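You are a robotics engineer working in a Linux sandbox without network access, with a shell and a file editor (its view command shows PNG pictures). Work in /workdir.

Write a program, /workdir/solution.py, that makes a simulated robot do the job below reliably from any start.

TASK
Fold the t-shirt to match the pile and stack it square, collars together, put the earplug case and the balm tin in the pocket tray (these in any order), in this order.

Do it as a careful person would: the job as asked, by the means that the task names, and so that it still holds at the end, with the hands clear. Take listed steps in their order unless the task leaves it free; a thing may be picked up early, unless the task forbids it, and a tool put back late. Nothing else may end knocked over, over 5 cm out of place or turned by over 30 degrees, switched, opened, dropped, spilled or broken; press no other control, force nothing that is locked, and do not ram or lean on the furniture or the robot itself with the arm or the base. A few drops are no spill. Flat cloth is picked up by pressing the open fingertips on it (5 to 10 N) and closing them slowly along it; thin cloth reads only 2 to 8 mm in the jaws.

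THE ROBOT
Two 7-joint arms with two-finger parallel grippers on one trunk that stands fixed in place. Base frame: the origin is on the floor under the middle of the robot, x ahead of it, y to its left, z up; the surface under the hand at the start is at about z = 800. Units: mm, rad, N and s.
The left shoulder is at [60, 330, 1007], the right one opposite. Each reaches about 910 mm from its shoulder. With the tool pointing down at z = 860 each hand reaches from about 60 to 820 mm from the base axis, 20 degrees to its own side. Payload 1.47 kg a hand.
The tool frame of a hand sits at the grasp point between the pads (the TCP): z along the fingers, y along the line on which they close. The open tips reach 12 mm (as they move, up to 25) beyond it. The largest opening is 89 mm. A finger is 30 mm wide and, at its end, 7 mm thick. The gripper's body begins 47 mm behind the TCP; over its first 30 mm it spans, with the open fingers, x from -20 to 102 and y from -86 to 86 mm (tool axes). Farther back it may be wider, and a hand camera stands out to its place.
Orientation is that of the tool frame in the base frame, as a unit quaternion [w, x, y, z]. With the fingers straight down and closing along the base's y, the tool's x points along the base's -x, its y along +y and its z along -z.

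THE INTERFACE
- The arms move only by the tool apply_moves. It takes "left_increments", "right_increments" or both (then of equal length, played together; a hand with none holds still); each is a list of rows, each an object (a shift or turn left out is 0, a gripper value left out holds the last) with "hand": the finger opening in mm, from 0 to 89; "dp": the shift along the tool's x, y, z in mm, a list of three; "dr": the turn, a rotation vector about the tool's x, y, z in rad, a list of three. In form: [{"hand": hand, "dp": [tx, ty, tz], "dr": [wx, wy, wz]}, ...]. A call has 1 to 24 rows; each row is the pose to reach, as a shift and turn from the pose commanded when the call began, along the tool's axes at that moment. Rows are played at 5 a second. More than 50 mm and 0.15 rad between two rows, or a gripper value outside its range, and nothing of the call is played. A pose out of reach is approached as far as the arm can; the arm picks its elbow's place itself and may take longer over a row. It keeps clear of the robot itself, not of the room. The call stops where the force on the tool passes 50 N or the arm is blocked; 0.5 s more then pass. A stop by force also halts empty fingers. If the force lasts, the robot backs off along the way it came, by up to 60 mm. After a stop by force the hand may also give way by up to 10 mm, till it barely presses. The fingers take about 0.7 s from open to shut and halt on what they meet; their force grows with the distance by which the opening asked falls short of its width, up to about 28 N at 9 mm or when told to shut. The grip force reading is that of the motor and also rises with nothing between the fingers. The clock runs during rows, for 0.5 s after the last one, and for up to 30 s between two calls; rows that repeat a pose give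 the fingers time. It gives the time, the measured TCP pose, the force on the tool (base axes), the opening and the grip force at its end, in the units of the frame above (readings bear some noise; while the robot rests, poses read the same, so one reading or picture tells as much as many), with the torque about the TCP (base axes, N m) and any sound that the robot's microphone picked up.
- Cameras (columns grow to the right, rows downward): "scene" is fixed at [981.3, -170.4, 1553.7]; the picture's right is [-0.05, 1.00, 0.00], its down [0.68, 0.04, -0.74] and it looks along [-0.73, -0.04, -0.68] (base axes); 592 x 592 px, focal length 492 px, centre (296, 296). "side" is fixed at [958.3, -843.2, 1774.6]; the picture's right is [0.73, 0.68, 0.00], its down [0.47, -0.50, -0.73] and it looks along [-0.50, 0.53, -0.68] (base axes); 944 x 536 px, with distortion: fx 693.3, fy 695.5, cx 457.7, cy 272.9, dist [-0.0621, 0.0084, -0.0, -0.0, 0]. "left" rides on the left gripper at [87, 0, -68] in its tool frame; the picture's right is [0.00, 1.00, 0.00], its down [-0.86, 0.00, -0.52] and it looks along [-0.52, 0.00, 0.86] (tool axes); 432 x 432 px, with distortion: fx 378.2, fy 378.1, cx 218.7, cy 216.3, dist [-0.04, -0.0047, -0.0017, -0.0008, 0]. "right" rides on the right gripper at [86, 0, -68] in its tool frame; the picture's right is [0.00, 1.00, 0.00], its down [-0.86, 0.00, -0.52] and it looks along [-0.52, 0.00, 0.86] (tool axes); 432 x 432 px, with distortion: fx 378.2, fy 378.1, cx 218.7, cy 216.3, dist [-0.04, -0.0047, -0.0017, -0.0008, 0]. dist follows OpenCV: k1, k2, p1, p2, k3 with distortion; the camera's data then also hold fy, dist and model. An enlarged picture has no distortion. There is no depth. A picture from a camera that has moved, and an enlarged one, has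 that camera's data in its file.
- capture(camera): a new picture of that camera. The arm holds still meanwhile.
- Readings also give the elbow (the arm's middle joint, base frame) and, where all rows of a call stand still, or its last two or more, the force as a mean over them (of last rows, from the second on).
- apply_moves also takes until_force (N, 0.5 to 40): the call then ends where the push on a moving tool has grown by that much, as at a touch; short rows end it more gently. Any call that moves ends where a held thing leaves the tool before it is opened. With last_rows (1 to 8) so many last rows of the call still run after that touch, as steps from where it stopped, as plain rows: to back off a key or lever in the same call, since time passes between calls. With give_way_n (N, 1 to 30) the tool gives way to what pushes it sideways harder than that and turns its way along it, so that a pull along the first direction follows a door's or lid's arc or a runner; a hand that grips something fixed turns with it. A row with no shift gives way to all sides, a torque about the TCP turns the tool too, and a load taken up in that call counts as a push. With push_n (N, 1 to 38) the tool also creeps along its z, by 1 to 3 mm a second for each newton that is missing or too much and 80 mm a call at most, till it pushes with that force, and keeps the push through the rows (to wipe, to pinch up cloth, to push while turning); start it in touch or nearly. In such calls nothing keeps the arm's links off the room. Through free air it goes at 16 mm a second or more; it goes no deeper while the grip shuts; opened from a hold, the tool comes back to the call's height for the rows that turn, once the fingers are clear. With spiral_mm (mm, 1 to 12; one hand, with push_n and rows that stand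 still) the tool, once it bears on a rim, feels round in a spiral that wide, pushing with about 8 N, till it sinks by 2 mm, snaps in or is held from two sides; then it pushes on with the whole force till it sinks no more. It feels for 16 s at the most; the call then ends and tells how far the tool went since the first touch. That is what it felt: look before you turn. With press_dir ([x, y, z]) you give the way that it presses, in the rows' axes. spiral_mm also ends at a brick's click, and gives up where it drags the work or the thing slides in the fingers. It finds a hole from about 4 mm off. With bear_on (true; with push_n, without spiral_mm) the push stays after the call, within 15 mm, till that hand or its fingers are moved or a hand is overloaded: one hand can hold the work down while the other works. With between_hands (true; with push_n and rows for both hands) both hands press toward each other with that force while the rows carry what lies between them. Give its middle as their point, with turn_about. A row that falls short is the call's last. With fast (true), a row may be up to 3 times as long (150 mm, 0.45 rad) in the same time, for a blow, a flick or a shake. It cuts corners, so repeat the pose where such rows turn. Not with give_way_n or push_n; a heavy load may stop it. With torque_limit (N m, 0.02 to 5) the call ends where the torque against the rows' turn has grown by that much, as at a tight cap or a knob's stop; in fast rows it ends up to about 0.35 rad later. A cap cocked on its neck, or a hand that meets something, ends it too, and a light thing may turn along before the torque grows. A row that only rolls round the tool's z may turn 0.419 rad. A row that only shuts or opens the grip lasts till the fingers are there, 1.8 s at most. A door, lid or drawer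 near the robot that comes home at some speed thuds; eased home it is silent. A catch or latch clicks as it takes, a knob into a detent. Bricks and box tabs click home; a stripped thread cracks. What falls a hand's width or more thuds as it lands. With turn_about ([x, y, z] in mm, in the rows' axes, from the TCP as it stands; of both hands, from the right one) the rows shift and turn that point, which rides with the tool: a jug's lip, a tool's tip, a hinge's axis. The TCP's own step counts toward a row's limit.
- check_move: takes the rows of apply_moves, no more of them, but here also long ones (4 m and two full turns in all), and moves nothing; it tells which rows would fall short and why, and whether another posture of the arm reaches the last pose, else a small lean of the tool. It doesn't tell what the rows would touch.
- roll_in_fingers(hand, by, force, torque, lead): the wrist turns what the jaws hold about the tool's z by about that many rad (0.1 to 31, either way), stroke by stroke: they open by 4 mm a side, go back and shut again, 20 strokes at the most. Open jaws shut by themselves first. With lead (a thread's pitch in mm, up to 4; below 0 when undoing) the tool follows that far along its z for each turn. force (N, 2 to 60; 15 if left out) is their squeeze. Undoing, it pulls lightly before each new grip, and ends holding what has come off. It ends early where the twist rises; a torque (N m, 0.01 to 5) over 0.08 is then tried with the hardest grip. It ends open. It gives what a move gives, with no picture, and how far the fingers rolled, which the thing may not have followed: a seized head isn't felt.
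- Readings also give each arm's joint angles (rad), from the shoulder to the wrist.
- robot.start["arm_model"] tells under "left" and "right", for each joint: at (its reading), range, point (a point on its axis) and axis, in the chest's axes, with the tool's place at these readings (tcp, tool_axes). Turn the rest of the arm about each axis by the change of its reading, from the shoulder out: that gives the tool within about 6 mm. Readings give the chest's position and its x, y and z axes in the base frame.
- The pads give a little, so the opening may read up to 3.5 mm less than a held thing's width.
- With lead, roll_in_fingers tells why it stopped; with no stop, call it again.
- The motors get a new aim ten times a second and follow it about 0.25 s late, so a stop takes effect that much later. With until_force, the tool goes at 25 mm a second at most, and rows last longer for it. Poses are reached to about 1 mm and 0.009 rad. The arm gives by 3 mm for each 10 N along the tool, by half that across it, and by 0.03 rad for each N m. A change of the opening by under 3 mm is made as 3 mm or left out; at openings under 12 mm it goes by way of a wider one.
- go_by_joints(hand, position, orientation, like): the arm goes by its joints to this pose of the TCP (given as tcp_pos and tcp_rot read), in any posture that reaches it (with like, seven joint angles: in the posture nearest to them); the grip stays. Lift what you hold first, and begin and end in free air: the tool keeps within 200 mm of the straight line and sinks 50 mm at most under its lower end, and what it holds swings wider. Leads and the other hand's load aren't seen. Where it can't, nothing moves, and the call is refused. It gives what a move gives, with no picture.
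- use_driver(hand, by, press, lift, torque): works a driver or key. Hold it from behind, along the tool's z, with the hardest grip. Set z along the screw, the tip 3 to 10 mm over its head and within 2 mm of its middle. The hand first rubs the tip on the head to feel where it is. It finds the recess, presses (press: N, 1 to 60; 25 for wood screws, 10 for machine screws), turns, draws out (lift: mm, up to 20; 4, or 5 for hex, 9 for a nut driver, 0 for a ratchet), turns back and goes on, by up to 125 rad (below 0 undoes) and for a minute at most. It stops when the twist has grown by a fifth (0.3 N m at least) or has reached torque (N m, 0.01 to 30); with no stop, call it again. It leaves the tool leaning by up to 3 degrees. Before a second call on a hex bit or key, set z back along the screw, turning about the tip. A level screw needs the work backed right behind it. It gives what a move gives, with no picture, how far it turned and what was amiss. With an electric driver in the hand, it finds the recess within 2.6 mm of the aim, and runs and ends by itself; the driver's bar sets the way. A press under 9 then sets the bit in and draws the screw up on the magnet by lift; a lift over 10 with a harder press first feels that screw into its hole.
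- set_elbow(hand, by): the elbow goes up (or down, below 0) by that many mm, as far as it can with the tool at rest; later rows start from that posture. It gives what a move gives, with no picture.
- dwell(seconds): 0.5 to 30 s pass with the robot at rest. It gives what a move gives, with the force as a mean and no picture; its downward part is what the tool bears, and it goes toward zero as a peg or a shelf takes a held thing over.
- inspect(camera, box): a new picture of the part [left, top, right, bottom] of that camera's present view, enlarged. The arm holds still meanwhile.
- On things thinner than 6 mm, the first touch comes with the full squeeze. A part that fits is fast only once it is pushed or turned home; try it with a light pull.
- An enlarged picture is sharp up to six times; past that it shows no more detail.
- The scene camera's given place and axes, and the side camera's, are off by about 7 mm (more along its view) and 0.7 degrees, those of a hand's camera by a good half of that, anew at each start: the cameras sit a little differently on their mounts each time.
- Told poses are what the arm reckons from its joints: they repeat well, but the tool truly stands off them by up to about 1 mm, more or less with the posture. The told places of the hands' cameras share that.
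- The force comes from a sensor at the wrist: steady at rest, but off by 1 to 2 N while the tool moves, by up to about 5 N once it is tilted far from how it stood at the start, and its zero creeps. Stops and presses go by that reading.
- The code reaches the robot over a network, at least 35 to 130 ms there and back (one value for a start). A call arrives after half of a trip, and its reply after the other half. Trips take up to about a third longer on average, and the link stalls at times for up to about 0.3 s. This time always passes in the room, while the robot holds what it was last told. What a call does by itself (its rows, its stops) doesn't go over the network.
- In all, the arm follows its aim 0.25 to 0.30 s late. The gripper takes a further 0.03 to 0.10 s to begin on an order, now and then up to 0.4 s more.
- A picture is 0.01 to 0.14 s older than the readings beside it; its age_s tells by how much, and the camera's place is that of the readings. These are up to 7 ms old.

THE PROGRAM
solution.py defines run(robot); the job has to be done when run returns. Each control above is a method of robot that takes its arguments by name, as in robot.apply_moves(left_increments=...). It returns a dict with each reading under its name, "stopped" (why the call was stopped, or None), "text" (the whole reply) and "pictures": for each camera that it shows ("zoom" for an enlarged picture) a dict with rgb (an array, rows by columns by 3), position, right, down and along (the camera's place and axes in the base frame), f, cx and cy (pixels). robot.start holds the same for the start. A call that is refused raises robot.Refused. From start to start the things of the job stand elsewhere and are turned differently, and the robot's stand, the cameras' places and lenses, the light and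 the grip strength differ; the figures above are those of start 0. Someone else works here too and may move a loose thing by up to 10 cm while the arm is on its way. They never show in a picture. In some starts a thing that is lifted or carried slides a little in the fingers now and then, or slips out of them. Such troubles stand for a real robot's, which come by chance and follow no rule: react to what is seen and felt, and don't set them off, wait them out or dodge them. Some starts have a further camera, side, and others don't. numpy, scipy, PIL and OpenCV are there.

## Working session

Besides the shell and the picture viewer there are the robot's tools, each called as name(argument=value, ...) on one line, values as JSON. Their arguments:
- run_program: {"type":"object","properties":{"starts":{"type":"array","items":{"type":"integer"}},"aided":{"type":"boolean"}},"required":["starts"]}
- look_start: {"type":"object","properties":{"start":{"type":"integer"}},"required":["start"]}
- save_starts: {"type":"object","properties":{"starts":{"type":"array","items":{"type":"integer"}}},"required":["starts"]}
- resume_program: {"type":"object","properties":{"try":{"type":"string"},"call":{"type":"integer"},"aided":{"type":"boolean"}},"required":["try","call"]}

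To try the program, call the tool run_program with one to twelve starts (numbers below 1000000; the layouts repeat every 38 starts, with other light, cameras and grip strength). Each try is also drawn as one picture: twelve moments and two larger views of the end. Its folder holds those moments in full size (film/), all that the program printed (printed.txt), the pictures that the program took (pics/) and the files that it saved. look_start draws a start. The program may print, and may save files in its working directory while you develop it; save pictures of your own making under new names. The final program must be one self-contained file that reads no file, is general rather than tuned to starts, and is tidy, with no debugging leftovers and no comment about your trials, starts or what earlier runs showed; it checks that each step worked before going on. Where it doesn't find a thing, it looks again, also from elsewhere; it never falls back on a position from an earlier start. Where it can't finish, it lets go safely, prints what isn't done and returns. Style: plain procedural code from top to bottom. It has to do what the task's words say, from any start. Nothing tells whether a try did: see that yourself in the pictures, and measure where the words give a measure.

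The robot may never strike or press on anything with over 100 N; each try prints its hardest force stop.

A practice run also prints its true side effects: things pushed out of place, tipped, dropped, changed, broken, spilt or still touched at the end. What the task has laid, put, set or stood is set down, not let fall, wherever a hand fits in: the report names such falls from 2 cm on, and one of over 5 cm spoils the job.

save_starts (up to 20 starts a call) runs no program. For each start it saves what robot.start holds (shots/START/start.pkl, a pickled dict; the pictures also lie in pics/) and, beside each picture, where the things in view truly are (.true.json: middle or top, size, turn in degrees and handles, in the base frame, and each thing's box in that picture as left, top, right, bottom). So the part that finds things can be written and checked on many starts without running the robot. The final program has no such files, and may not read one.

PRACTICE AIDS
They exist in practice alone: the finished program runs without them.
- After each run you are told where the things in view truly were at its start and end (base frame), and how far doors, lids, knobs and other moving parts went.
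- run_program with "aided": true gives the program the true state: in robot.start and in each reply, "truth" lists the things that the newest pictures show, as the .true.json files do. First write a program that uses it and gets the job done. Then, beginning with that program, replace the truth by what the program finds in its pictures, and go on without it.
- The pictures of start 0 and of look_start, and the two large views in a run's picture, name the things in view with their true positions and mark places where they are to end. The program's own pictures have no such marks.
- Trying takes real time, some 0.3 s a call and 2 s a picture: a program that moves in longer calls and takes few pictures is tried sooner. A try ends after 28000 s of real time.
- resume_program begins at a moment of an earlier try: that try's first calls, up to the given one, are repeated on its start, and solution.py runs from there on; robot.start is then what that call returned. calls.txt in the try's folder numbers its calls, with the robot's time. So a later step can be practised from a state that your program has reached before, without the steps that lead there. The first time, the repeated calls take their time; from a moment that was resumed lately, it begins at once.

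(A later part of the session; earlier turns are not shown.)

run_program(starts=[76,77,78,80,81,82,83,84,85,86,87,103], aided=true)

```text
start 76: the program ran to its end; ended at 78 s after 41 calls; force stops 0; side effects: crew pile was pushed out of place; crew tee is still touched; picture: runs/016_start76/film.png
truly, at the start (base frame, mm): blue crew t-shirt middle [480.0, -499.0, 845.0], its own corners (two of the hem, then the upper outer ends) [[373.0, -510.0, 808.0], [492.0, -492.0, 801.0], [379.0, -567.0, 801.0], [406.0, -442.0, 801.0]], the middle of its top edge [609.0, -528.0, 803.0], 11% lying open; earplug case middle [461.0, 128.0, 810.0], turned -61.0 degrees; pocket tray top [355.0, 95.0, 804.0], turned -97.0 degrees; balm tin middle [456.0, 17.0, 810.0], turned -90.0 degrees; pocket tray middle [355.0, 95.0, 812.0], turned -97.0 degrees; drill driver chuck middle [737.0, -40.0, 1007.0], turned to -0.0 degrees (shut 0.0, open 360.0)
truly, at the end (base frame, mm): blue crew t-shirt middle [454.0, -537.0, 1136.0], its own corners (two of the hem, then the upper outer ends) [[404.0, -502.0, 1049.0], [378.0, -555.0, 1015.0], [467.0, -603.0, 937.0], [443.0, -474.0, 963.0]], the middle of its top edge [535.0, -550.0, 1006.0], 9% lying open; earplug case middle [461.0, 128.0, 810.0], turned -61.0 degrees; pocket tray top [355.0, 95.0, 804.0], turned -97.0 degrees; balm tin middle [456.0, 17.0, 810.0], turned -90.0 degrees; folded crew t-shirt middle [490.0, -295.0, 829.0], turned -76.0 degrees; folded crew t-shirt middle [494.0, -298.0, 809.0], turned -78.0 degrees; drill driver chuck middle [737.0, -40.0, 1007.0], turned to -0.0 degrees (shut 0.0, open 360.0); pocket tray middle [355.0, 95.0, 812.0], turned -97.0 degrees; drill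 driver battery release button middle [806.0, -40.0, 838.0], slid to -0.0 (shut 0.0, open 4.0); drill driver trigger middle [832.0, -40.0, 959.0], slid to -0.0 (shut 0.0, open 8.0)
truly, parts that move: drill driver chuck turns from 0 (shut) to 360 (open) degrees: -0 at the start, -0 to -0 on the way, -0 at the end; glue gun trigger slides from 0 (shut) to 12 (open) mm: -0 at the start, -0 to -0 on the way, -0 at the end; glue gun switch turns from -8 (shut) to 8 (open) degrees: -8 at the start, -8 to -8 on the way, -8 at the end; fluted dowel slides from 0 (shut) to 25 (open) mm: 0 at the start, 0 to 0 on the way, 0 at the end; drill driver trigger slides from 0 (shut) to 8 (open) mm: -0 at the start, -0 to -0 on the way, -0 at the end; drill driver battery release button slides from 0 (shut) to 4 (open) mm: -0 at the start, -0 to -0 on the way, -0 at the end; drill driver direction switch slides from 0 (shut) to 8 (open) mm: 0 at the start, 0 to 0 on the way, 0 at the end

start 77: the program ran to its end; ended at 86 s after 44 calls; force stops 0; side effects: crew pile was pushed out of place; crew tee is still touched; picture: runs/016_start77/film.png
truly, at the start (base frame, mm): blue crew t-shirt middle [462.0, -534.0, 845.0], its own corners (two of the hem, then the upper outer ends) [[354.0, -541.0, 808.0], [473.0, -527.0, 801.0], [358.0, -598.0, 801.0], [390.0, -473.0, 801.0]], the middle of its top edge [589.0, -567.0, 803.0], 12% lying open; earplug case middle [458.0, 48.0, 810.0], turned -88.0 degrees; pocket tray top [370.0, 14.0, 804.0], turned -88.0 degrees; balm tin middle [483.0, -41.0, 810.0], turned -97.0 degrees; pocket tray middle [370.0, 14.0, 812.0], turned -88.0 degrees; drill driver chuck middle [737.0, -90.0, 1007.0], turned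 to -0.0 degrees (shut 0.0, open 360.0)
truly, at the end (base frame, mm): blue crew t-shirt middle [458.0, -537.0, 1142.0], its own corners (two of the hem, then the upper outer ends) [[407.0, -502.0, 1053.0], [375.0, -560.0, 1017.0], [474.0, -606.0, 953.0], [444.0, -475.0, 960.0]], the middle of its top edge [546.0, -601.0, 1016.0], 9% lying open; earplug case middle [458.0, 48.0, 810.0], turned -88.0 degrees; pocket tray top [370.0, 14.0, 804.0], turned -88.0 degrees; balm tin middle [483.0, -41.0, 810.0], turned -97.0 degrees; folded crew t-shirt middle [494.0, -294.0, 829.0], turned -76.0 degrees; folded crew t-shirt middle [498.0, -297.0, 809.0], turned -79.0 degrees; pocket tray middle [370.0, 14.0, 812.0], turned -88.0 degrees; drill driver chuck middle [737.0, -90.0, 1007.0], turned to -0.0 degrees (shut 0.0, open 360.0); drill driver battery release button middle [806.0, -90.0, 838.0], slid to -0.0 (shut 0.0, open 4.0); drill driver trigger middle [832.0, -90.0, 959.0], slid to -0.0 (shut 0.0, open 8.0); drill driver middle [845.0, -90.0, 944.0], turned 90.0 degrees; drill driver direction switch middle [862.0, -94.0, 974.0], slid to 0.0 (shut 0.0, open 8.0)
truly, parts that move: drill driver chuck turns from 0 (shut) to 360 (open) degrees: -0 at the start, -0 to -0 on the way, -0 at the end; glue gun trigger slides from 0 (shut) to 12 (open) mm: -0 at the start, -0 to -0 on the way, -0 at the end; glue gun switch turns from -8 (shut) to 8 (open) degrees: -8 at the start, -8 to -8 on the way, -8 at the end; fluted dowel slides from 0 (shut) to 25 (open) mm: 0 at the start, 0 to 0 on the way, 0 at the end; drill driver trigger slides from 0 (shut) to 8 (open) mm: -0 at the start, -0 to -0 on the way, -0 at the end; drill driver battery release button slides from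 0 (shut) to 4 (open) mm: -0 at the start, -0 to -0 on the way, -0 at the end; drill driver direction switch slides from 0 (shut) to 8 (open) mm: 0 at the start, 0 to 0 on the way, 0 at the end

start 78: the program ran to its end; ended at 74 s after 41 calls; force stops 0; side effects: crew pile was pushed out of place; crew tee is still touched; picture: runs/016_start78/film.png
truly, at the start (base frame, mm): blue crew t-shirt middle [347.0, -491.0, 845.0], its own corners (two of the hem, then the upper outer ends) [[240.0, -500.0, 808.0], [359.0, -485.0, 801.0], [244.0, -556.0, 802.0], [275.0, -432.0, 801.0]], the middle of its top edge [475.0, -524.0, 803.0], 11% lying open; earplug case middle [455.0, 133.0, 810.0], turned -73.0 degrees; pocket tray top [316.0, 116.0, 804.0], turned -84.0 degrees; balm tin middle [427.0, 25.0, 810.0], turned -95.0 degrees; pocket tray middle [316.0, 116.0, 812.0], turned -84.0 degrees; drill driver chuck middle [687.0, -40.0, 1007.0], turned to -0.0 degrees (shut 0.0, open 360.0)
truly, at the end (base frame, mm): blue crew t-shirt middle [455.0, -543.0, 1141.0], its own corners (two of the hem, then the upper outer ends) [[400.0, -512.0, 1048.0], [383.0, -574.0, 1020.0], [469.0, -604.0, 956.0], [439.0, -482.0, 954.0]], the middle of its top edge [530.0, -619.0, 1017.0], 9% lying open; earplug case middle [455.0, 133.0, 810.0], turned -73.0 degrees; pocket tray top [316.0, 116.0, 804.0], turned -84.0 degrees; balm tin middle [427.0, 25.0, 810.0], turned -95.0 degrees; folded crew t-shirt middle [454.0, -325.0, 829.0], turned -76.0 degrees; folded crew t-shirt middle [459.0, -337.0, 809.0], turned -78.0 degrees; drill driver chuck middle [687.0, -40.0, 1007.0], turned to -0.0 degrees (shut 0.0, open 360.0); drill driver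 battery release button middle [756.0, -40.0, 838.0], slid to -0.0 (shut 0.0, open 4.0); drill driver trigger middle [782.0, -40.0, 959.0], slid to -0.0 (shut 0.0, open 8.0)
truly, parts that move: drill driver chuck turns from 0 (shut) to 360 (open) degrees: -0 at the start, -0 to -0 on the way, -0 at the end; glue gun trigger slides from 0 (shut) to 12 (open) mm: -0 at the start, -0 to -0 on the way, -0 at the end; glue gun switch turns from -8 (shut) to 8 (open) degrees: -8 at the start, -8 to -8 on the way, -8 at the end; fluted dowel slides from 0 (shut) to 25 (open) mm: 0 at the start, 0 to 0 on the way, 0 at the end; drill driver trigger slides from 0 (shut) to 8 (open) mm: -0 at the start, -0 to -0 on the way, -0 at the end; drill driver battery release button slides from 0 (shut) to 4 (open) mm: -0 at the start, -0 to -0 on the way, -0 at the end

start 80: the program ran to its end; ended at 50 s after 28 calls; force stops 0; side effects: crew pile was pushed out of place; picture: runs/016_start80/film.png
truly, at the start (base frame, mm): blue crew t-shirt middle [438.0, -509.0, 845.0], its own corners (two of the hem, then the upper outer ends) [[331.0, -518.0, 808.0], [450.0, -503.0, 801.0], [335.0, -573.0, 802.0], [366.0, -450.0, 801.0]], the middle of its top edge [566.0, -542.0, 803.0], 11% lying open; earplug case middle [560.0, 136.0, 810.0], turned -92.0 degrees; pocket tray top [423.0, 128.0, 804.0], turned -79.0 degrees; balm tin middle [545.0, 31.0, 810.0], turned -116.0 degrees; pocket tray middle [423.0, 128.0, 812.0], turned -79.0 degrees; drill driver chuck middle [787.0, -40.0, 1007.0], turned to -0.0 degrees (shut 0.0, open 360.0)
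truly, at the end (base frame, mm): blue crew t-shirt middle [412.0, -174.0, 845.0], its own corners (two of the hem, then the upper outer ends) [[308.0, -211.0, 808.0], [423.0, -177.0, 801.0], [327.0, -270.0, 801.0], [331.0, -138.0, 801.0]], the middle of its top edge [545.0, -201.0, 803.0], 11% lying open; earplug case middle [560.0, 136.0, 810.0], turned -92.0 degrees; pocket tray top [423.0, 128.0, 804.0], turned -79.0 degrees; balm tin middle [545.0, 31.0, 810.0], turned -116.0 degrees; folded crew t-shirt middle [546.0, -369.0, 829.0], turned -87.0 degrees; folded crew t-shirt middle [551.0, -375.0, 809.0], turned -89.0 degrees
truly, parts that move: drill driver chuck turns from 0 (shut) to 360 (open) degrees: -0 at the start, -0 to -0 on the way, -0 at the end

start 81: the program ran to its end; ended at 76 s after 40 calls; force stops 0; side effects: crew pile was pushed out of place; crew tee is still touched; picture: runs/016_start81/film.png
truly, at the start (base frame, mm): blue crew t-shirt middle [501.0, -472.0, 845.0], its own corners (two of the hem, then the upper outer ends) [[395.0, -491.0, 808.0], [512.0, -464.0, 801.0], [405.0, -546.0, 801.0], [423.0, -420.0, 801.0]], the middle of its top edge [631.0, -491.0, 803.0], 12% lying open; earplug case middle [525.0, 161.0, 810.0], turned -68.0 degrees; pocket tray top [398.0, 164.0, 804.0], turned -106.0 degrees; balm tin middle [526.0, 74.0, 810.0], turned -64.0 degrees; pocket tray middle [398.0, 164.0, 812.0], turned -106.0 degrees; drill driver chuck middle [787.0, 10.0, 1007.0], turned to -0.0 degrees (shut 0.0, open 360.0)
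truly, at the end (base frame, mm): blue crew t-shirt middle [453.0, -537.0, 1137.0], its own corners (two of the hem, then the upper outer ends) [[405.0, -518.0, 1043.0], [386.0, -558.0, 1023.0], [469.0, -599.0, 944.0], [432.0, -483.0, 956.0]], the middle of its top edge [546.0, -584.0, 1010.0], 8% lying open; earplug case middle [525.0, 161.0, 810.0], turned -68.0 degrees; pocket tray top [398.0, 164.0, 804.0], turned -106.0 degrees; balm tin middle [526.0, 74.0, 810.0], turned -64.0 degrees; folded crew t-shirt middle [537.0, -270.0, 829.0], turned -76.0 degrees; folded crew t-shirt middle [543.0, -314.0, 809.0], turned -79.0 degrees; drill driver chuck middle [787.0, 10.0, 1007.0], turned to -0.0 degrees (shut 0.0, open 360.0); drill driver battery release button middle [856.0, 10.0, 838.0], slid to -0.0 (shut 0.0, open 4.0); pocket tray middle [398.0, 164.0, 812.0], turned -106.0 degrees
truly, parts that move: drill driver chuck turns from 0 (shut) to 360 (open) degrees: -0 at the start, -0 to -0 on the way, -0 at the end; drill driver trigger slides from 0 (shut) to 8 (open) mm: -0 at the start, -0 to -0 on the way, -0 at the end; drill driver battery release button slides from 0 (shut) to 4 (open) mm: -0 at the start, -0 to -0 on the way, -0 at the end; drill driver direction switch slides from 0 (shut) to 8 (open) mm: 0 at the start, 0 to 0 on the way, 0 at the end

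start 82: the program ran to its end; ended at 92 s after 49 calls; force stops 0; side effects: crew pile was pushed out of place; crew pile was pushed out of place; crew tee is still touched; picture: runs/016_start82/film.png
truly, at the start (base frame, mm): blue crew t-shirt middle [449.0, -580.0, 845.0], its own corners (two of the hem, then the upper outer ends) [[341.0, -582.0, 808.0], [461.0, -574.0, 801.0], [342.0, -639.0, 801.0], [380.0, -516.0, 801.0]], the middle of its top edge [574.0, -620.0, 803.0], 12% lying open; earplug case middle [480.0, 40.0, 810.0], turned -64.0 degrees; pocket tray top [368.0, -1.0, 804.0], turned -76.0 degrees; balm tin middle [511.0, -108.0, 810.0], turned -71.0 degrees; pocket tray middle [368.0, -1.0, 812.0], turned -76.0 degrees
truly, at the end (base frame, mm): blue crew t-shirt middle [457.0, -534.0, 1140.0], its own corners (two of the hem, then the upper outer ends) [[402.0, -503.0, 1055.0], [392.0, -560.0, 1019.0], [471.0, -595.0, 944.0], [446.0, -472.0, 964.0]], the middle of its top edge [555.0, -558.0, 1012.0], 8% lying open; earplug case middle [480.0, 40.0, 810.0], turned -64.0 degrees; pocket tray top [368.0, -1.0, 804.0], turned -76.0 degrees; balm tin middle [511.0, -108.0, 810.0], turned -71.0 degrees; folded crew t-shirt middle [474.0, -321.0, 829.0], turned -77.0 degrees; folded crew t-shirt middle [491.0, -419.0, 809.0], turned -78.0 degrees; drill driver chuck middle [737.0, -140.0, 1007.0], turned to -0.0 degrees (shut 0.0, open 360.0); pocket tray middle [368.0, -1.0, 812.0], turned -76.0 degrees; drill driver battery release button middle [806.0, -140.0, 838.0], slid to -0.0 (shut 0.0, open 4.0); drill driver trigger middle [832.0, -140.0, 959.0], slid to -0.0 (shut 0.0, open 8.0); drill driver middle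 [845.0, -140.0, 944.0], turned 90.0 degrees; drill driver direction switch middle [862.0, -144.0, 974.0], slid to 0.0 (shut 0.0, open 8.0)
truly, parts that move: drill driver chuck turns from 0 (shut) to 360 (open) degrees: -0 at the start, -0 to -0 on the way, -0 at the end; drill driver trigger slides from 0 (shut) to 8 (open) mm: -0 at the start, -0 to -0 on the way, -0 at the end; drill driver battery release button slides from 0 (shut) to 4 (open) mm: -0 at the start, -0 to -0 on the way, -0 at the end; drill driver direction switch slides from 0 (shut) to 8 (open) mm: 0 at the start, 0 to 0 on the way, 0 at the end

start 83: the program ran to its end; ended at 82 s after 44 calls; force stops 0; side effects: crew pile was pushed out of place; crew tee is still touched; picture: runs/016_start83/film.png
truly, at the start (base frame, mm): blue crew t-shirt middle [476.0, -537.0, 845.0], its own corners (two of the hem, then the upper outer ends) [[368.0, -543.0, 808.0], [487.0, -531.0, 801.0], [371.0, -600.0, 801.0], [405.0, -476.0, 801.0]], the middle of its top edge [602.0, -573.0, 803.0], 11% lying open; earplug case middle [533.0, 87.0, 810.0], turned -85.0 degrees; pocket tray top [411.0, 33.0, 804.0], turned -119.0 degrees; balm tin middle [526.0, -60.0, 810.0], turned -95.0 degrees; pocket tray middle [411.0, 33.0, 812.0], turned -119.0 degrees; drill driver chuck middle [787.0, -90.0, 1007.0], turned to -0.0 degrees (shut 0.0, open 360.0); drill driver trigger middle [882.0, -90.0, 959.0], slid to -0.0 (shut 0.0, open 8.0)
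truly, at the end (base frame, mm): blue crew t-shirt middle [456.0, -537.0, 1136.0], its own corners (two of the hem, then the upper outer ends) [[384.0, -508.0, 1050.0], [414.0, -546.0, 1027.0], [501.0, -601.0, 935.0], [429.0, -477.0, 960.0]], the middle of its top edge [553.0, -538.0, 1005.0], 8% lying open; earplug case middle [533.0, 87.0, 810.0], turned -85.0 degrees; pocket tray top [411.0, 33.0, 804.0], turned -119.0 degrees; balm tin middle [526.0, -60.0, 810.0], turned -95.0 degrees; folded crew t-shirt middle [526.0, -290.0, 829.0], turned -79.0 degrees; folded crew t-shirt middle [530.0, -291.0, 809.0], turned -81.0 degrees; pocket tray middle [411.0, 33.0, 812.0], turned -119.0 degrees; drill driver chuck middle [787.0, -90.0, 1007.0], turned to -0.0 degrees (shut 0.0, open 360.0); drill driver battery release button middle [856.0, -90.0, 838.0], slid to -0.0 (shut 0.0, open 4.0); drill driver trigger middle [882.0, -90.0, 959.0], slid to -0.0 (shut 0.0, open 8.0); drill driver middle [895.0, -90.0, 944.0], turned 90.0 degrees
truly, parts that move: drill driver chuck turns from 0 (shut) to 360 (open) degrees: -0 at the start, -0 to -0 on the way, -0 at the end; drill driver trigger slides from 0 (shut) to 8 (open) mm: -0 at the start, -0 to -0 on the way, -0 at the end; glue gun trigger slides from 0 (shut) to 12 (open) mm: -0 at the start, -0 to -0 on the way, -0 at the end; glue gun switch turns from -8 (shut) to 8 (open) degrees: -8 at the start, -8 to -8 on the way, -8 at the end; fluted dowel slides from 0 (shut) to 25 (open) mm: 0 at the start, 0 to 0 on the way, 0 at the end; drill driver battery release button slides from 0 (shut) to 4 (open) mm: -0 at the start, -0 to -0 on the way, -0 at the end

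start 84: the program ran to its end; ended at 80 s after 40 calls; force stops 0; side effects: crew pile was pushed out of place; crew tee is still touched; picture: runs/016_start84/film.png
truly, at the start (base frame, mm): blue crew t-shirt middle [562.0, -657.0, 845.0], its own corners (two of the hem, then the upper outer ends) [[456.0, -671.0, 808.0], [573.0, -649.0, 801.0], [463.0, -728.0, 801.0], [486.0, -602.0, 801.0]], the middle of its top edge [691.0, -681.0, 803.0], 12% lying open; earplug case middle [593.0, -25.0, 810.0], turned -117.0 degrees; pocket tray top [479.0, -67.0, 804.0], turned -96.0 degrees; balm tin middle [596.0, -161.0, 810.0], turned -68.0 degrees
truly, at the end (base frame, mm): blue crew t-shirt middle [452.0, -541.0, 1134.0], its own corners (two of the hem, then the upper outer ends) [[406.0, -497.0, 1053.0], [375.0, -549.0, 1020.0], [465.0, -617.0, 936.0], [446.0, -475.0, 955.0]], the middle of its top edge [542.0, -592.0, 1009.0], 9% lying open; earplug case middle [593.0, -25.0, 810.0], turned -117.0 degrees; pocket tray top [479.0, -67.0, 804.0], turned -96.0 degrees; balm tin middle [596.0, -161.0, 810.0], turned -68.0 degrees; folded crew t-shirt middle [540.0, -356.0, 829.0], turned -94.0 degrees; folded crew t-shirt middle [545.0, -370.0, 809.0], turned -96.0 degrees; pocket tray middle [479.0, -67.0, 812.0], turned -96.0 degrees; drill driver chuck middle [837.0, -190.0, 1007.0], turned to -0.0 degrees (shut 0.0, open 360.0)
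truly, parts that move: drill driver chuck turns from 0 (shut) to 360 (open) degrees: -0 at the start, -0 to -0 on the way, -0 at the end; drill driver battery release button slides from 0 (shut) to 4 (open) mm: -0 at the start, -0 to -0 on the way, -0 at the end

start 85: the program ran to its end; ended at 52 s after 30 calls; force stops 0; side effects: crew pile was pushed out of place; picture: runs/016_start85/film.png
truly, at the start (base frame, mm): blue crew t-shirt middle [536.0, -487.0, 845.0], its own corners (two of the hem, then the upper outer ends) [[428.0, -493.0, 808.0], [547.0, -480.0, 801.0], [431.0, -549.0, 801.0], [464.0, -426.0, 801.0]], the middle of its top edge [662.0, -521.0, 803.0], 11% lying open; earplug case middle [560.0, 103.0, 810.0], turned -61.0 degrees; pocket tray top [441.0, 76.0, 804.0], turned -98.0 degrees; balm tin middle [579.0, -6.0, 810.0], turned -65.0 degrees
truly, at the end (base frame, mm): blue crew t-shirt middle [515.0, -181.0, 845.0], its own corners (two of the hem, then the upper outer ends) [[409.0, -213.0, 808.0], [525.0, -184.0, 801.0], [415.0, -254.0, 801.0], [435.0, -141.0, 801.0]], the middle of its top edge [646.0, -212.0, 803.0], 11% lying open; earplug case middle [560.0, 103.0, 810.0], turned -61.0 degrees; pocket tray top [441.0, 76.0, 804.0], turned -98.0 degrees; balm tin middle [579.0, -6.0, 810.0], turned -65.0 degrees; folded crew t-shirt middle [596.0, -379.0, 829.0], turned -85.0 degrees; folded crew t-shirt middle [601.0, -384.0, 809.0], turned -87.0 degrees
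truly, parts that move: drill driver chuck turns from 0 (shut) to 360 (open) degrees: -0 at the start, -0 to -0 on the way, -0 at the end

start 86: the program ran to its end; ended at 83 s after 43 calls; force stops 0; side effects: crew pile was pushed out of place; crew tee is still touched; picture: runs/016_start86/film.png
truly, at the start (base frame, mm): blue crew t-shirt middle [468.0, -648.0, 845.0], its own corners (two of the hem, then the upper outer ends) [[360.0, -654.0, 808.0], [479.0, -641.0, 801.0], [363.0, -711.0, 801.0], [396.0, -587.0, 801.0]], the middle of its top edge [594.0, -682.0, 803.0], 12% lying open; earplug case middle [504.0, -73.0, 810.0], turned -107.0 degrees; pocket tray top [373.0, -54.0, 804.0], turned -78.0 degrees; balm tin middle [506.0, -150.0, 810.0], turned -83.0 degrees; pocket tray middle [373.0, -54.0, 812.0], turned -78.0 degrees
truly, at the end (base frame, mm): blue crew t-shirt middle [459.0, -537.0, 1142.0], its own corners (two of the hem, then the upper outer ends) [[417.0, -505.0, 1051.0], [378.0, -585.0, 1012.0], [467.0, -599.0, 955.0], [446.0, -477.0, 962.0]], the middle of its top edge [548.0, -584.0, 1016.0], 9% lying open; earplug case middle [504.0, -73.0, 810.0], turned -107.0 degrees; pocket tray top [373.0, -54.0, 804.0], turned -78.0 degrees; balm tin middle [506.0, -150.0, 810.0], turned -83.0 degrees; folded crew t-shirt middle [473.0, -355.0, 829.0], turned -85.0 degrees; folded crew t-shirt middle [477.0, -374.0, 809.0], turned -87.0 degrees; pocket tray middle [373.0, -54.0, 812.0], turned -78.0 degrees; drill driver chuck middle [737.0, -190.0, 1007.0], turned to -0.0 degrees (shut 0.0, open 360.0)
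truly, parts that move: drill driver chuck turns from 0 (shut) to 360 (open) degrees: -0 at the start, -0 to -0 on the way, -0 at the end; glue gun trigger slides from 0 (shut) to 12 (open) mm: -0 at the start, -0 to -0 on the way, -0 at the end; glue gun switch turns from -8 (shut) to 8 (open) degrees: -8 at the start, -8 to -8 on the way, -8 at the end; fluted dowel slides from 0 (shut) to 25 (open) mm: 0 at the start, 0 to 0 on the way, 0 at the end; drill driver trigger slides from 0 (shut) to 8 (open) mm: -0 at the start, -0 to -0 on the way, -0 at the end; drill driver battery release button slides from 0 (shut) to 4 (open) mm: -0 at the start, -0 to -0 on the way, -0 at the end; drill driver direction switch slides from 0 (shut) to 8 (open) mm: 0 at the start, 0 to 0 on the way, 0 at the end

start 87: the program ran to its end; ended at 87 s after 43 calls; force stops 0; side effects: crew pile was pushed out of place; crew tee is still touched; picture: runs/016_start87/film.png
truly, at the start (base frame, mm): blue crew t-shirt middle [458.0, -665.0, 845.0], its own corners (two of the hem, then the upper outer ends) [[350.0, -676.0, 808.0], [469.0, -658.0, 801.0], [356.0, -733.0, 801.0], [383.0, -608.0, 801.0]], the middle of its top edge [586.0, -694.0, 803.0], 11% lying open; earplug case middle [520.0, -17.0, 810.0], turned -114.0 degrees; pocket tray top [388.0, -47.0, 804.0], turned -86.0 degrees; balm tin middle [544.0, -158.0, 810.0], turned -115.0 degrees; pocket tray middle [388.0, -47.0, 812.0], turned -86.0 degrees; drill driver chuck middle [787.0, -190.0, 1007.0], turned to -0.0 degrees (shut 0.0, open 360.0)
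truly, at the end (base frame, mm): blue crew t-shirt middle [460.0, -533.0, 1143.0], its own corners (two of the hem, then the upper outer ends) [[415.0, -511.0, 1056.0], [377.0, -566.0, 1014.0], [464.0, -588.0, 952.0], [447.0, -476.0, 966.0]], the middle of its top edge [555.0, -571.0, 1018.0], 9% lying open; earplug case middle [520.0, -17.0, 810.0], turned -114.0 degrees; pocket tray top [388.0, -47.0, 804.0], turned -86.0 degrees; balm tin middle [544.0, -158.0, 810.0], turned -115.0 degrees; folded crew t-shirt middle [493.0, -359.0, 829.0], turned -91.0 degrees; folded crew t-shirt middle [491.0, -394.0, 809.0], turned -93.0 degrees; pocket tray middle [388.0, -47.0, 812.0], turned -86.0 degrees; drill driver chuck middle [787.0, -190.0, 1007.0], turned to -0.0 degrees (shut 0.0, open 360.0)
truly, parts that move: drill driver chuck turns from 0 (shut) to 360 (open) degrees: -0 at the start, -0 to -0 on the way, -0 at the end; glue gun trigger slides from 0 (shut) to 12 (open) mm: -0 at the start, -0 to -0 on the way, -0 at the end; glue gun switch turns from -8 (shut) to 8 (open) degrees: -8 at the start, -8 to -8 on the way, -8 at the end; fluted dowel slides from 0 (shut) to 25 (open) mm: 0 at the start, 0 to 0 on the way, 0 at the end; drill driver battery release button slides from 0 (shut) to 4 (open) mm: -0 at the start, -0 to -0 on the way, -0 at the end

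start 103: the program ran to its end; ended at 294 s after 153 calls; force stops 1, the hardest at 50 N; side effects: crew pile was pushed out of place; crew pile was pushed out of place; picture: runs/016_start103/film.png
truly, at the start (base frame, mm): blue crew t-shirt middle [343.0, -437.0, 845.0], its own corners (two of the hem, then the upper outer ends) [[236.0, -446.0, 808.0], [355.0, -430.0, 801.0], [241.0, -503.0, 801.0], [271.0, -378.0, 801.0]], the middle of its top edge [471.0, -468.0, 803.0], 11% lying open; earplug case middle [448.0, 159.0, 810.0], turned -70.0 degrees; pocket tray top [309.0, 125.0, 804.0], turned -76.0 degrees; balm tin middle [451.0, 77.0, 810.0], turned -78.0 degrees; drill driver chuck middle [687.0, 10.0, 1007.0], turned to -0.0 degrees (shut 0.0, open 360.0); pocket tray middle [309.0, 125.0, 812.0], turned -76.0 degrees
truly, at the end (base frame, mm): blue crew t-shirt middle [398.0, -549.0, 861.0], its own corners (two of the hem, then the upper outer ends) [[303.0, -413.0, 843.0], [395.0, -669.0, 844.0], [480.0, -608.0, 851.0], [484.0, -521.0, 845.0]], the middle of its top edge [580.0, -523.0, 846.0], 23% lying open; earplug case middle [314.0, 155.0, 814.0], turned -76.0 degrees; pocket tray top [314.0, 125.0, 804.0], turned -76.0 degrees; balm tin middle [328.0, 98.0, 814.0], turned -65.0 degrees; pocket tray middle [314.0, 125.0, 812.0], turned -76.0 degrees; folded crew t-shirt middle [447.0, -530.0, 829.0], turned -87.0 degrees; folded crew t-shirt middle [459.0, -470.0, 809.0], turned -89.0 degrees; drill driver chuck middle [687.0, 10.0, 1007.0], turned to -0.0 degrees (shut 0.0, open 360.0)
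truly, parts that move: drill driver chuck turns from 0 (shut) to 360 (open) degrees: -0 at the start, -0 to -0 on the way, -0 at the end; glue gun trigger slides from 0 (shut) to 12 (open) mm: -0 at the start, -0 to -0 on the way, -0 at the end; glue gun switch turns from -8 (shut) to 8 (open) degrees: -8 at the start, -8 to -8 on the way, -8 at the end; drill driver battery release button slides from 0 (shut) to 4 (open) mm: -0 at the start, -0 to -0 on the way, -0 at the end; fluted dowel slides from 0 (shut) to 25 (open) mm: 0 at the start, 0 to 0 on the way, 0 at the end; arbor press ram slides from 0 (shut) to 40 (open) mm: -0 at the start, -0 to -0 on the way, -0 at the end; drill driver direction switch slides from 0 (shut) to 8 (open) mm: 0 at the start, 0 to 0 on the way, 0 at the end
```

```bash
cd /workdir; for k in 76 77 78 80 81 82 83 84 85 86 87; do echo "== $k"; grep -E "TROUBLE|Error|refused" runs/016_start$k/log.txt | cut -c1-200; done; tail -8 runs/016_start76/log.txt | cut -c1-250; tail -6 runs/016_start80/log.txt | cut -c1-250;  grep -hE "skew|VS|pile vision" runs/016_start{76,84,85}/log.txt | cut -c1-150
```

```text
== 76
[480 78.1] TROUBLE a pose is out of reach
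== 77
[531 85.2] TROUBLE a pose is out of reach
== 78
[482 74.0] TROUBLE a pose is out of reach
== 80
[178 49.6] TROUBLE stopped in row 3 (right hand): the held thing left the tool; the commanded pose is now the measured one
== 81
[505 75.5] TROUBLE a pose is out of reach
== 82
[527 91.3] TROUBLE a pose is out of reach
== 83
[497 82.0] TROUBLE a pose is out of reach
== 84
[479 79.2] TROUBLE a pose is out of reach
== 85
[173 52.0] TROUBLE stopped in row 3 (right hand): the held thing left the tool; the commanded pose is now the measured one
== 86
[499 82.9] TROUBLE a pose is out of reach
== 87
[516 86.5] TROUBLE a pose is out of reach
[357 66.1] ===== place
[400 69.9] pile off [-11. -71.] -5.8 margin -31 of 21
[432 73.1]     l[ 473. -350.  860.] F[-0.  0.  0.] g88.7 r[ 429. -540. 1349.] F[ 0. -0. -2.] g7.2 
[450 74.7]     l[ 474. -350.  853.] F[-6. 10. 19.] g89.3 r[ 428. -539. 1350.] F[ 0. -0. -2.] g7.2 
[450 74.7] sink -7
[465 76.1]     l[ 464. -283.  853.] F[  2. -11.  20.] g89.3 r[ 428. -540. 1349.] F[ 0. -0. -2.] g7.2 
[480 78.1]     l[ 464. -275.  937.] F[-0.  0.  1.] g88.7 r[ 429. -539. 1349.] F[ 0. -0. -2.] g7.2 
[480 78.1] TROUBLE a pose is out of reach
[68 42.8]     l[ 330.  480. 1150.] F[0. 0. 0.] g88.8 r[ 470. -758.  854.] F[ 0.  0. -0.] g88.8 
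[86 44.5]     l[ 329.  481. 1150.] F[0. 0. 0.] g88.8 r[ 471. -759.  847.] F[-6.  7. 22.] g89.2 
[86 44.5] sink -7
[156 48.5]     l[ 330.  480. 1150.] F[0. 0. 0.] g88.8 r[ 479. -382.  846.] F[  1. -12.  24.] g90.0 
[178 49.6]     l[ 330.  480. 1150.] F[0. 0. 0.] g88.8 r[ 472. -376.  923.] F[ 0.  0. -0.] g88.8 stopped in row 3 (right hand): the held thing left the tool; the commanded pose is now the measured one
[178 49.6] TROUBLE stopped in row 3 (right hand): the held thing left the tool; the commanded pose is now the measured one
[24 13.9] skew left [0.1, 0.1] tray [361. 102.]
[30 17.4] VS origin [262. -34.] err [5. 6.]
[30 17.4] VS tray [362. 102.] err [7. 7.]
[50 30.6] skew right [-0.9, -2.3] tray [360. 103.]
[62 38.0] pile vision (array([ 510., -732.]), np.float64(7.10838617678132)) err None
[65 39.7] pile vision (array([ 511., -733.]), np.float64(7.085826500373122)) err (array([1., 4.]), np.float64(1.1))
[189 52.8] pile vision (array([ 499., -369.]), np.float64(9.224803644771647)) err (array([0., 4.]), np.float64(0.2))
[196 54.5] VS heap 26224 [ 452. -174.] err [-2. -1.]
[26 15.5] skew left [-3.2, -3.1] tray [487. -60.]
[32 18.8] VS origin [ 363. -182.] err [6. 8.]
[32 18.8] VS tray [487. -60.] err [8. 7.]
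[52 33.1] skew right [1.3, -1.9] tray [486. -61.]
[64 41.0] pile vision (array([ 578., -908.]), np.float64(2.380484415659842)) err None
[68 42.8] pile vision (array([ 578., -911.]), np.float64(2.2946972687275675)) err (array([3., 2.]), np.float64(0.3))
[195 56.5] pile vision (array([ 560., -516.]), np.float64(-1.4630568607530208)) err (array([2., 3.]), np.float64(0.5))
[198 58.2] VS heap 26964 [ 561. -317.] err [ 2. -4.]
[35 17.7] skew left [-6.4, 1.2] tray [447.  82.]
[43 22.4] VS origin [362. -37.] err [5. 3.]
[43 22.4] VS tray [448.  81.] err [7. 5.]
[65 35.2] skew right [-2.8, 0.4] tray [447.  83.]
[75 40.3] pile vision (array([ 601., -739.]), np.float64(0.17157870850978896)) err None
[79 42.7] pile vision (array([ 601., -739.]), np.float64(0.2591351863854928)) err (array([1., 2.]), np.float64(0.3))
```

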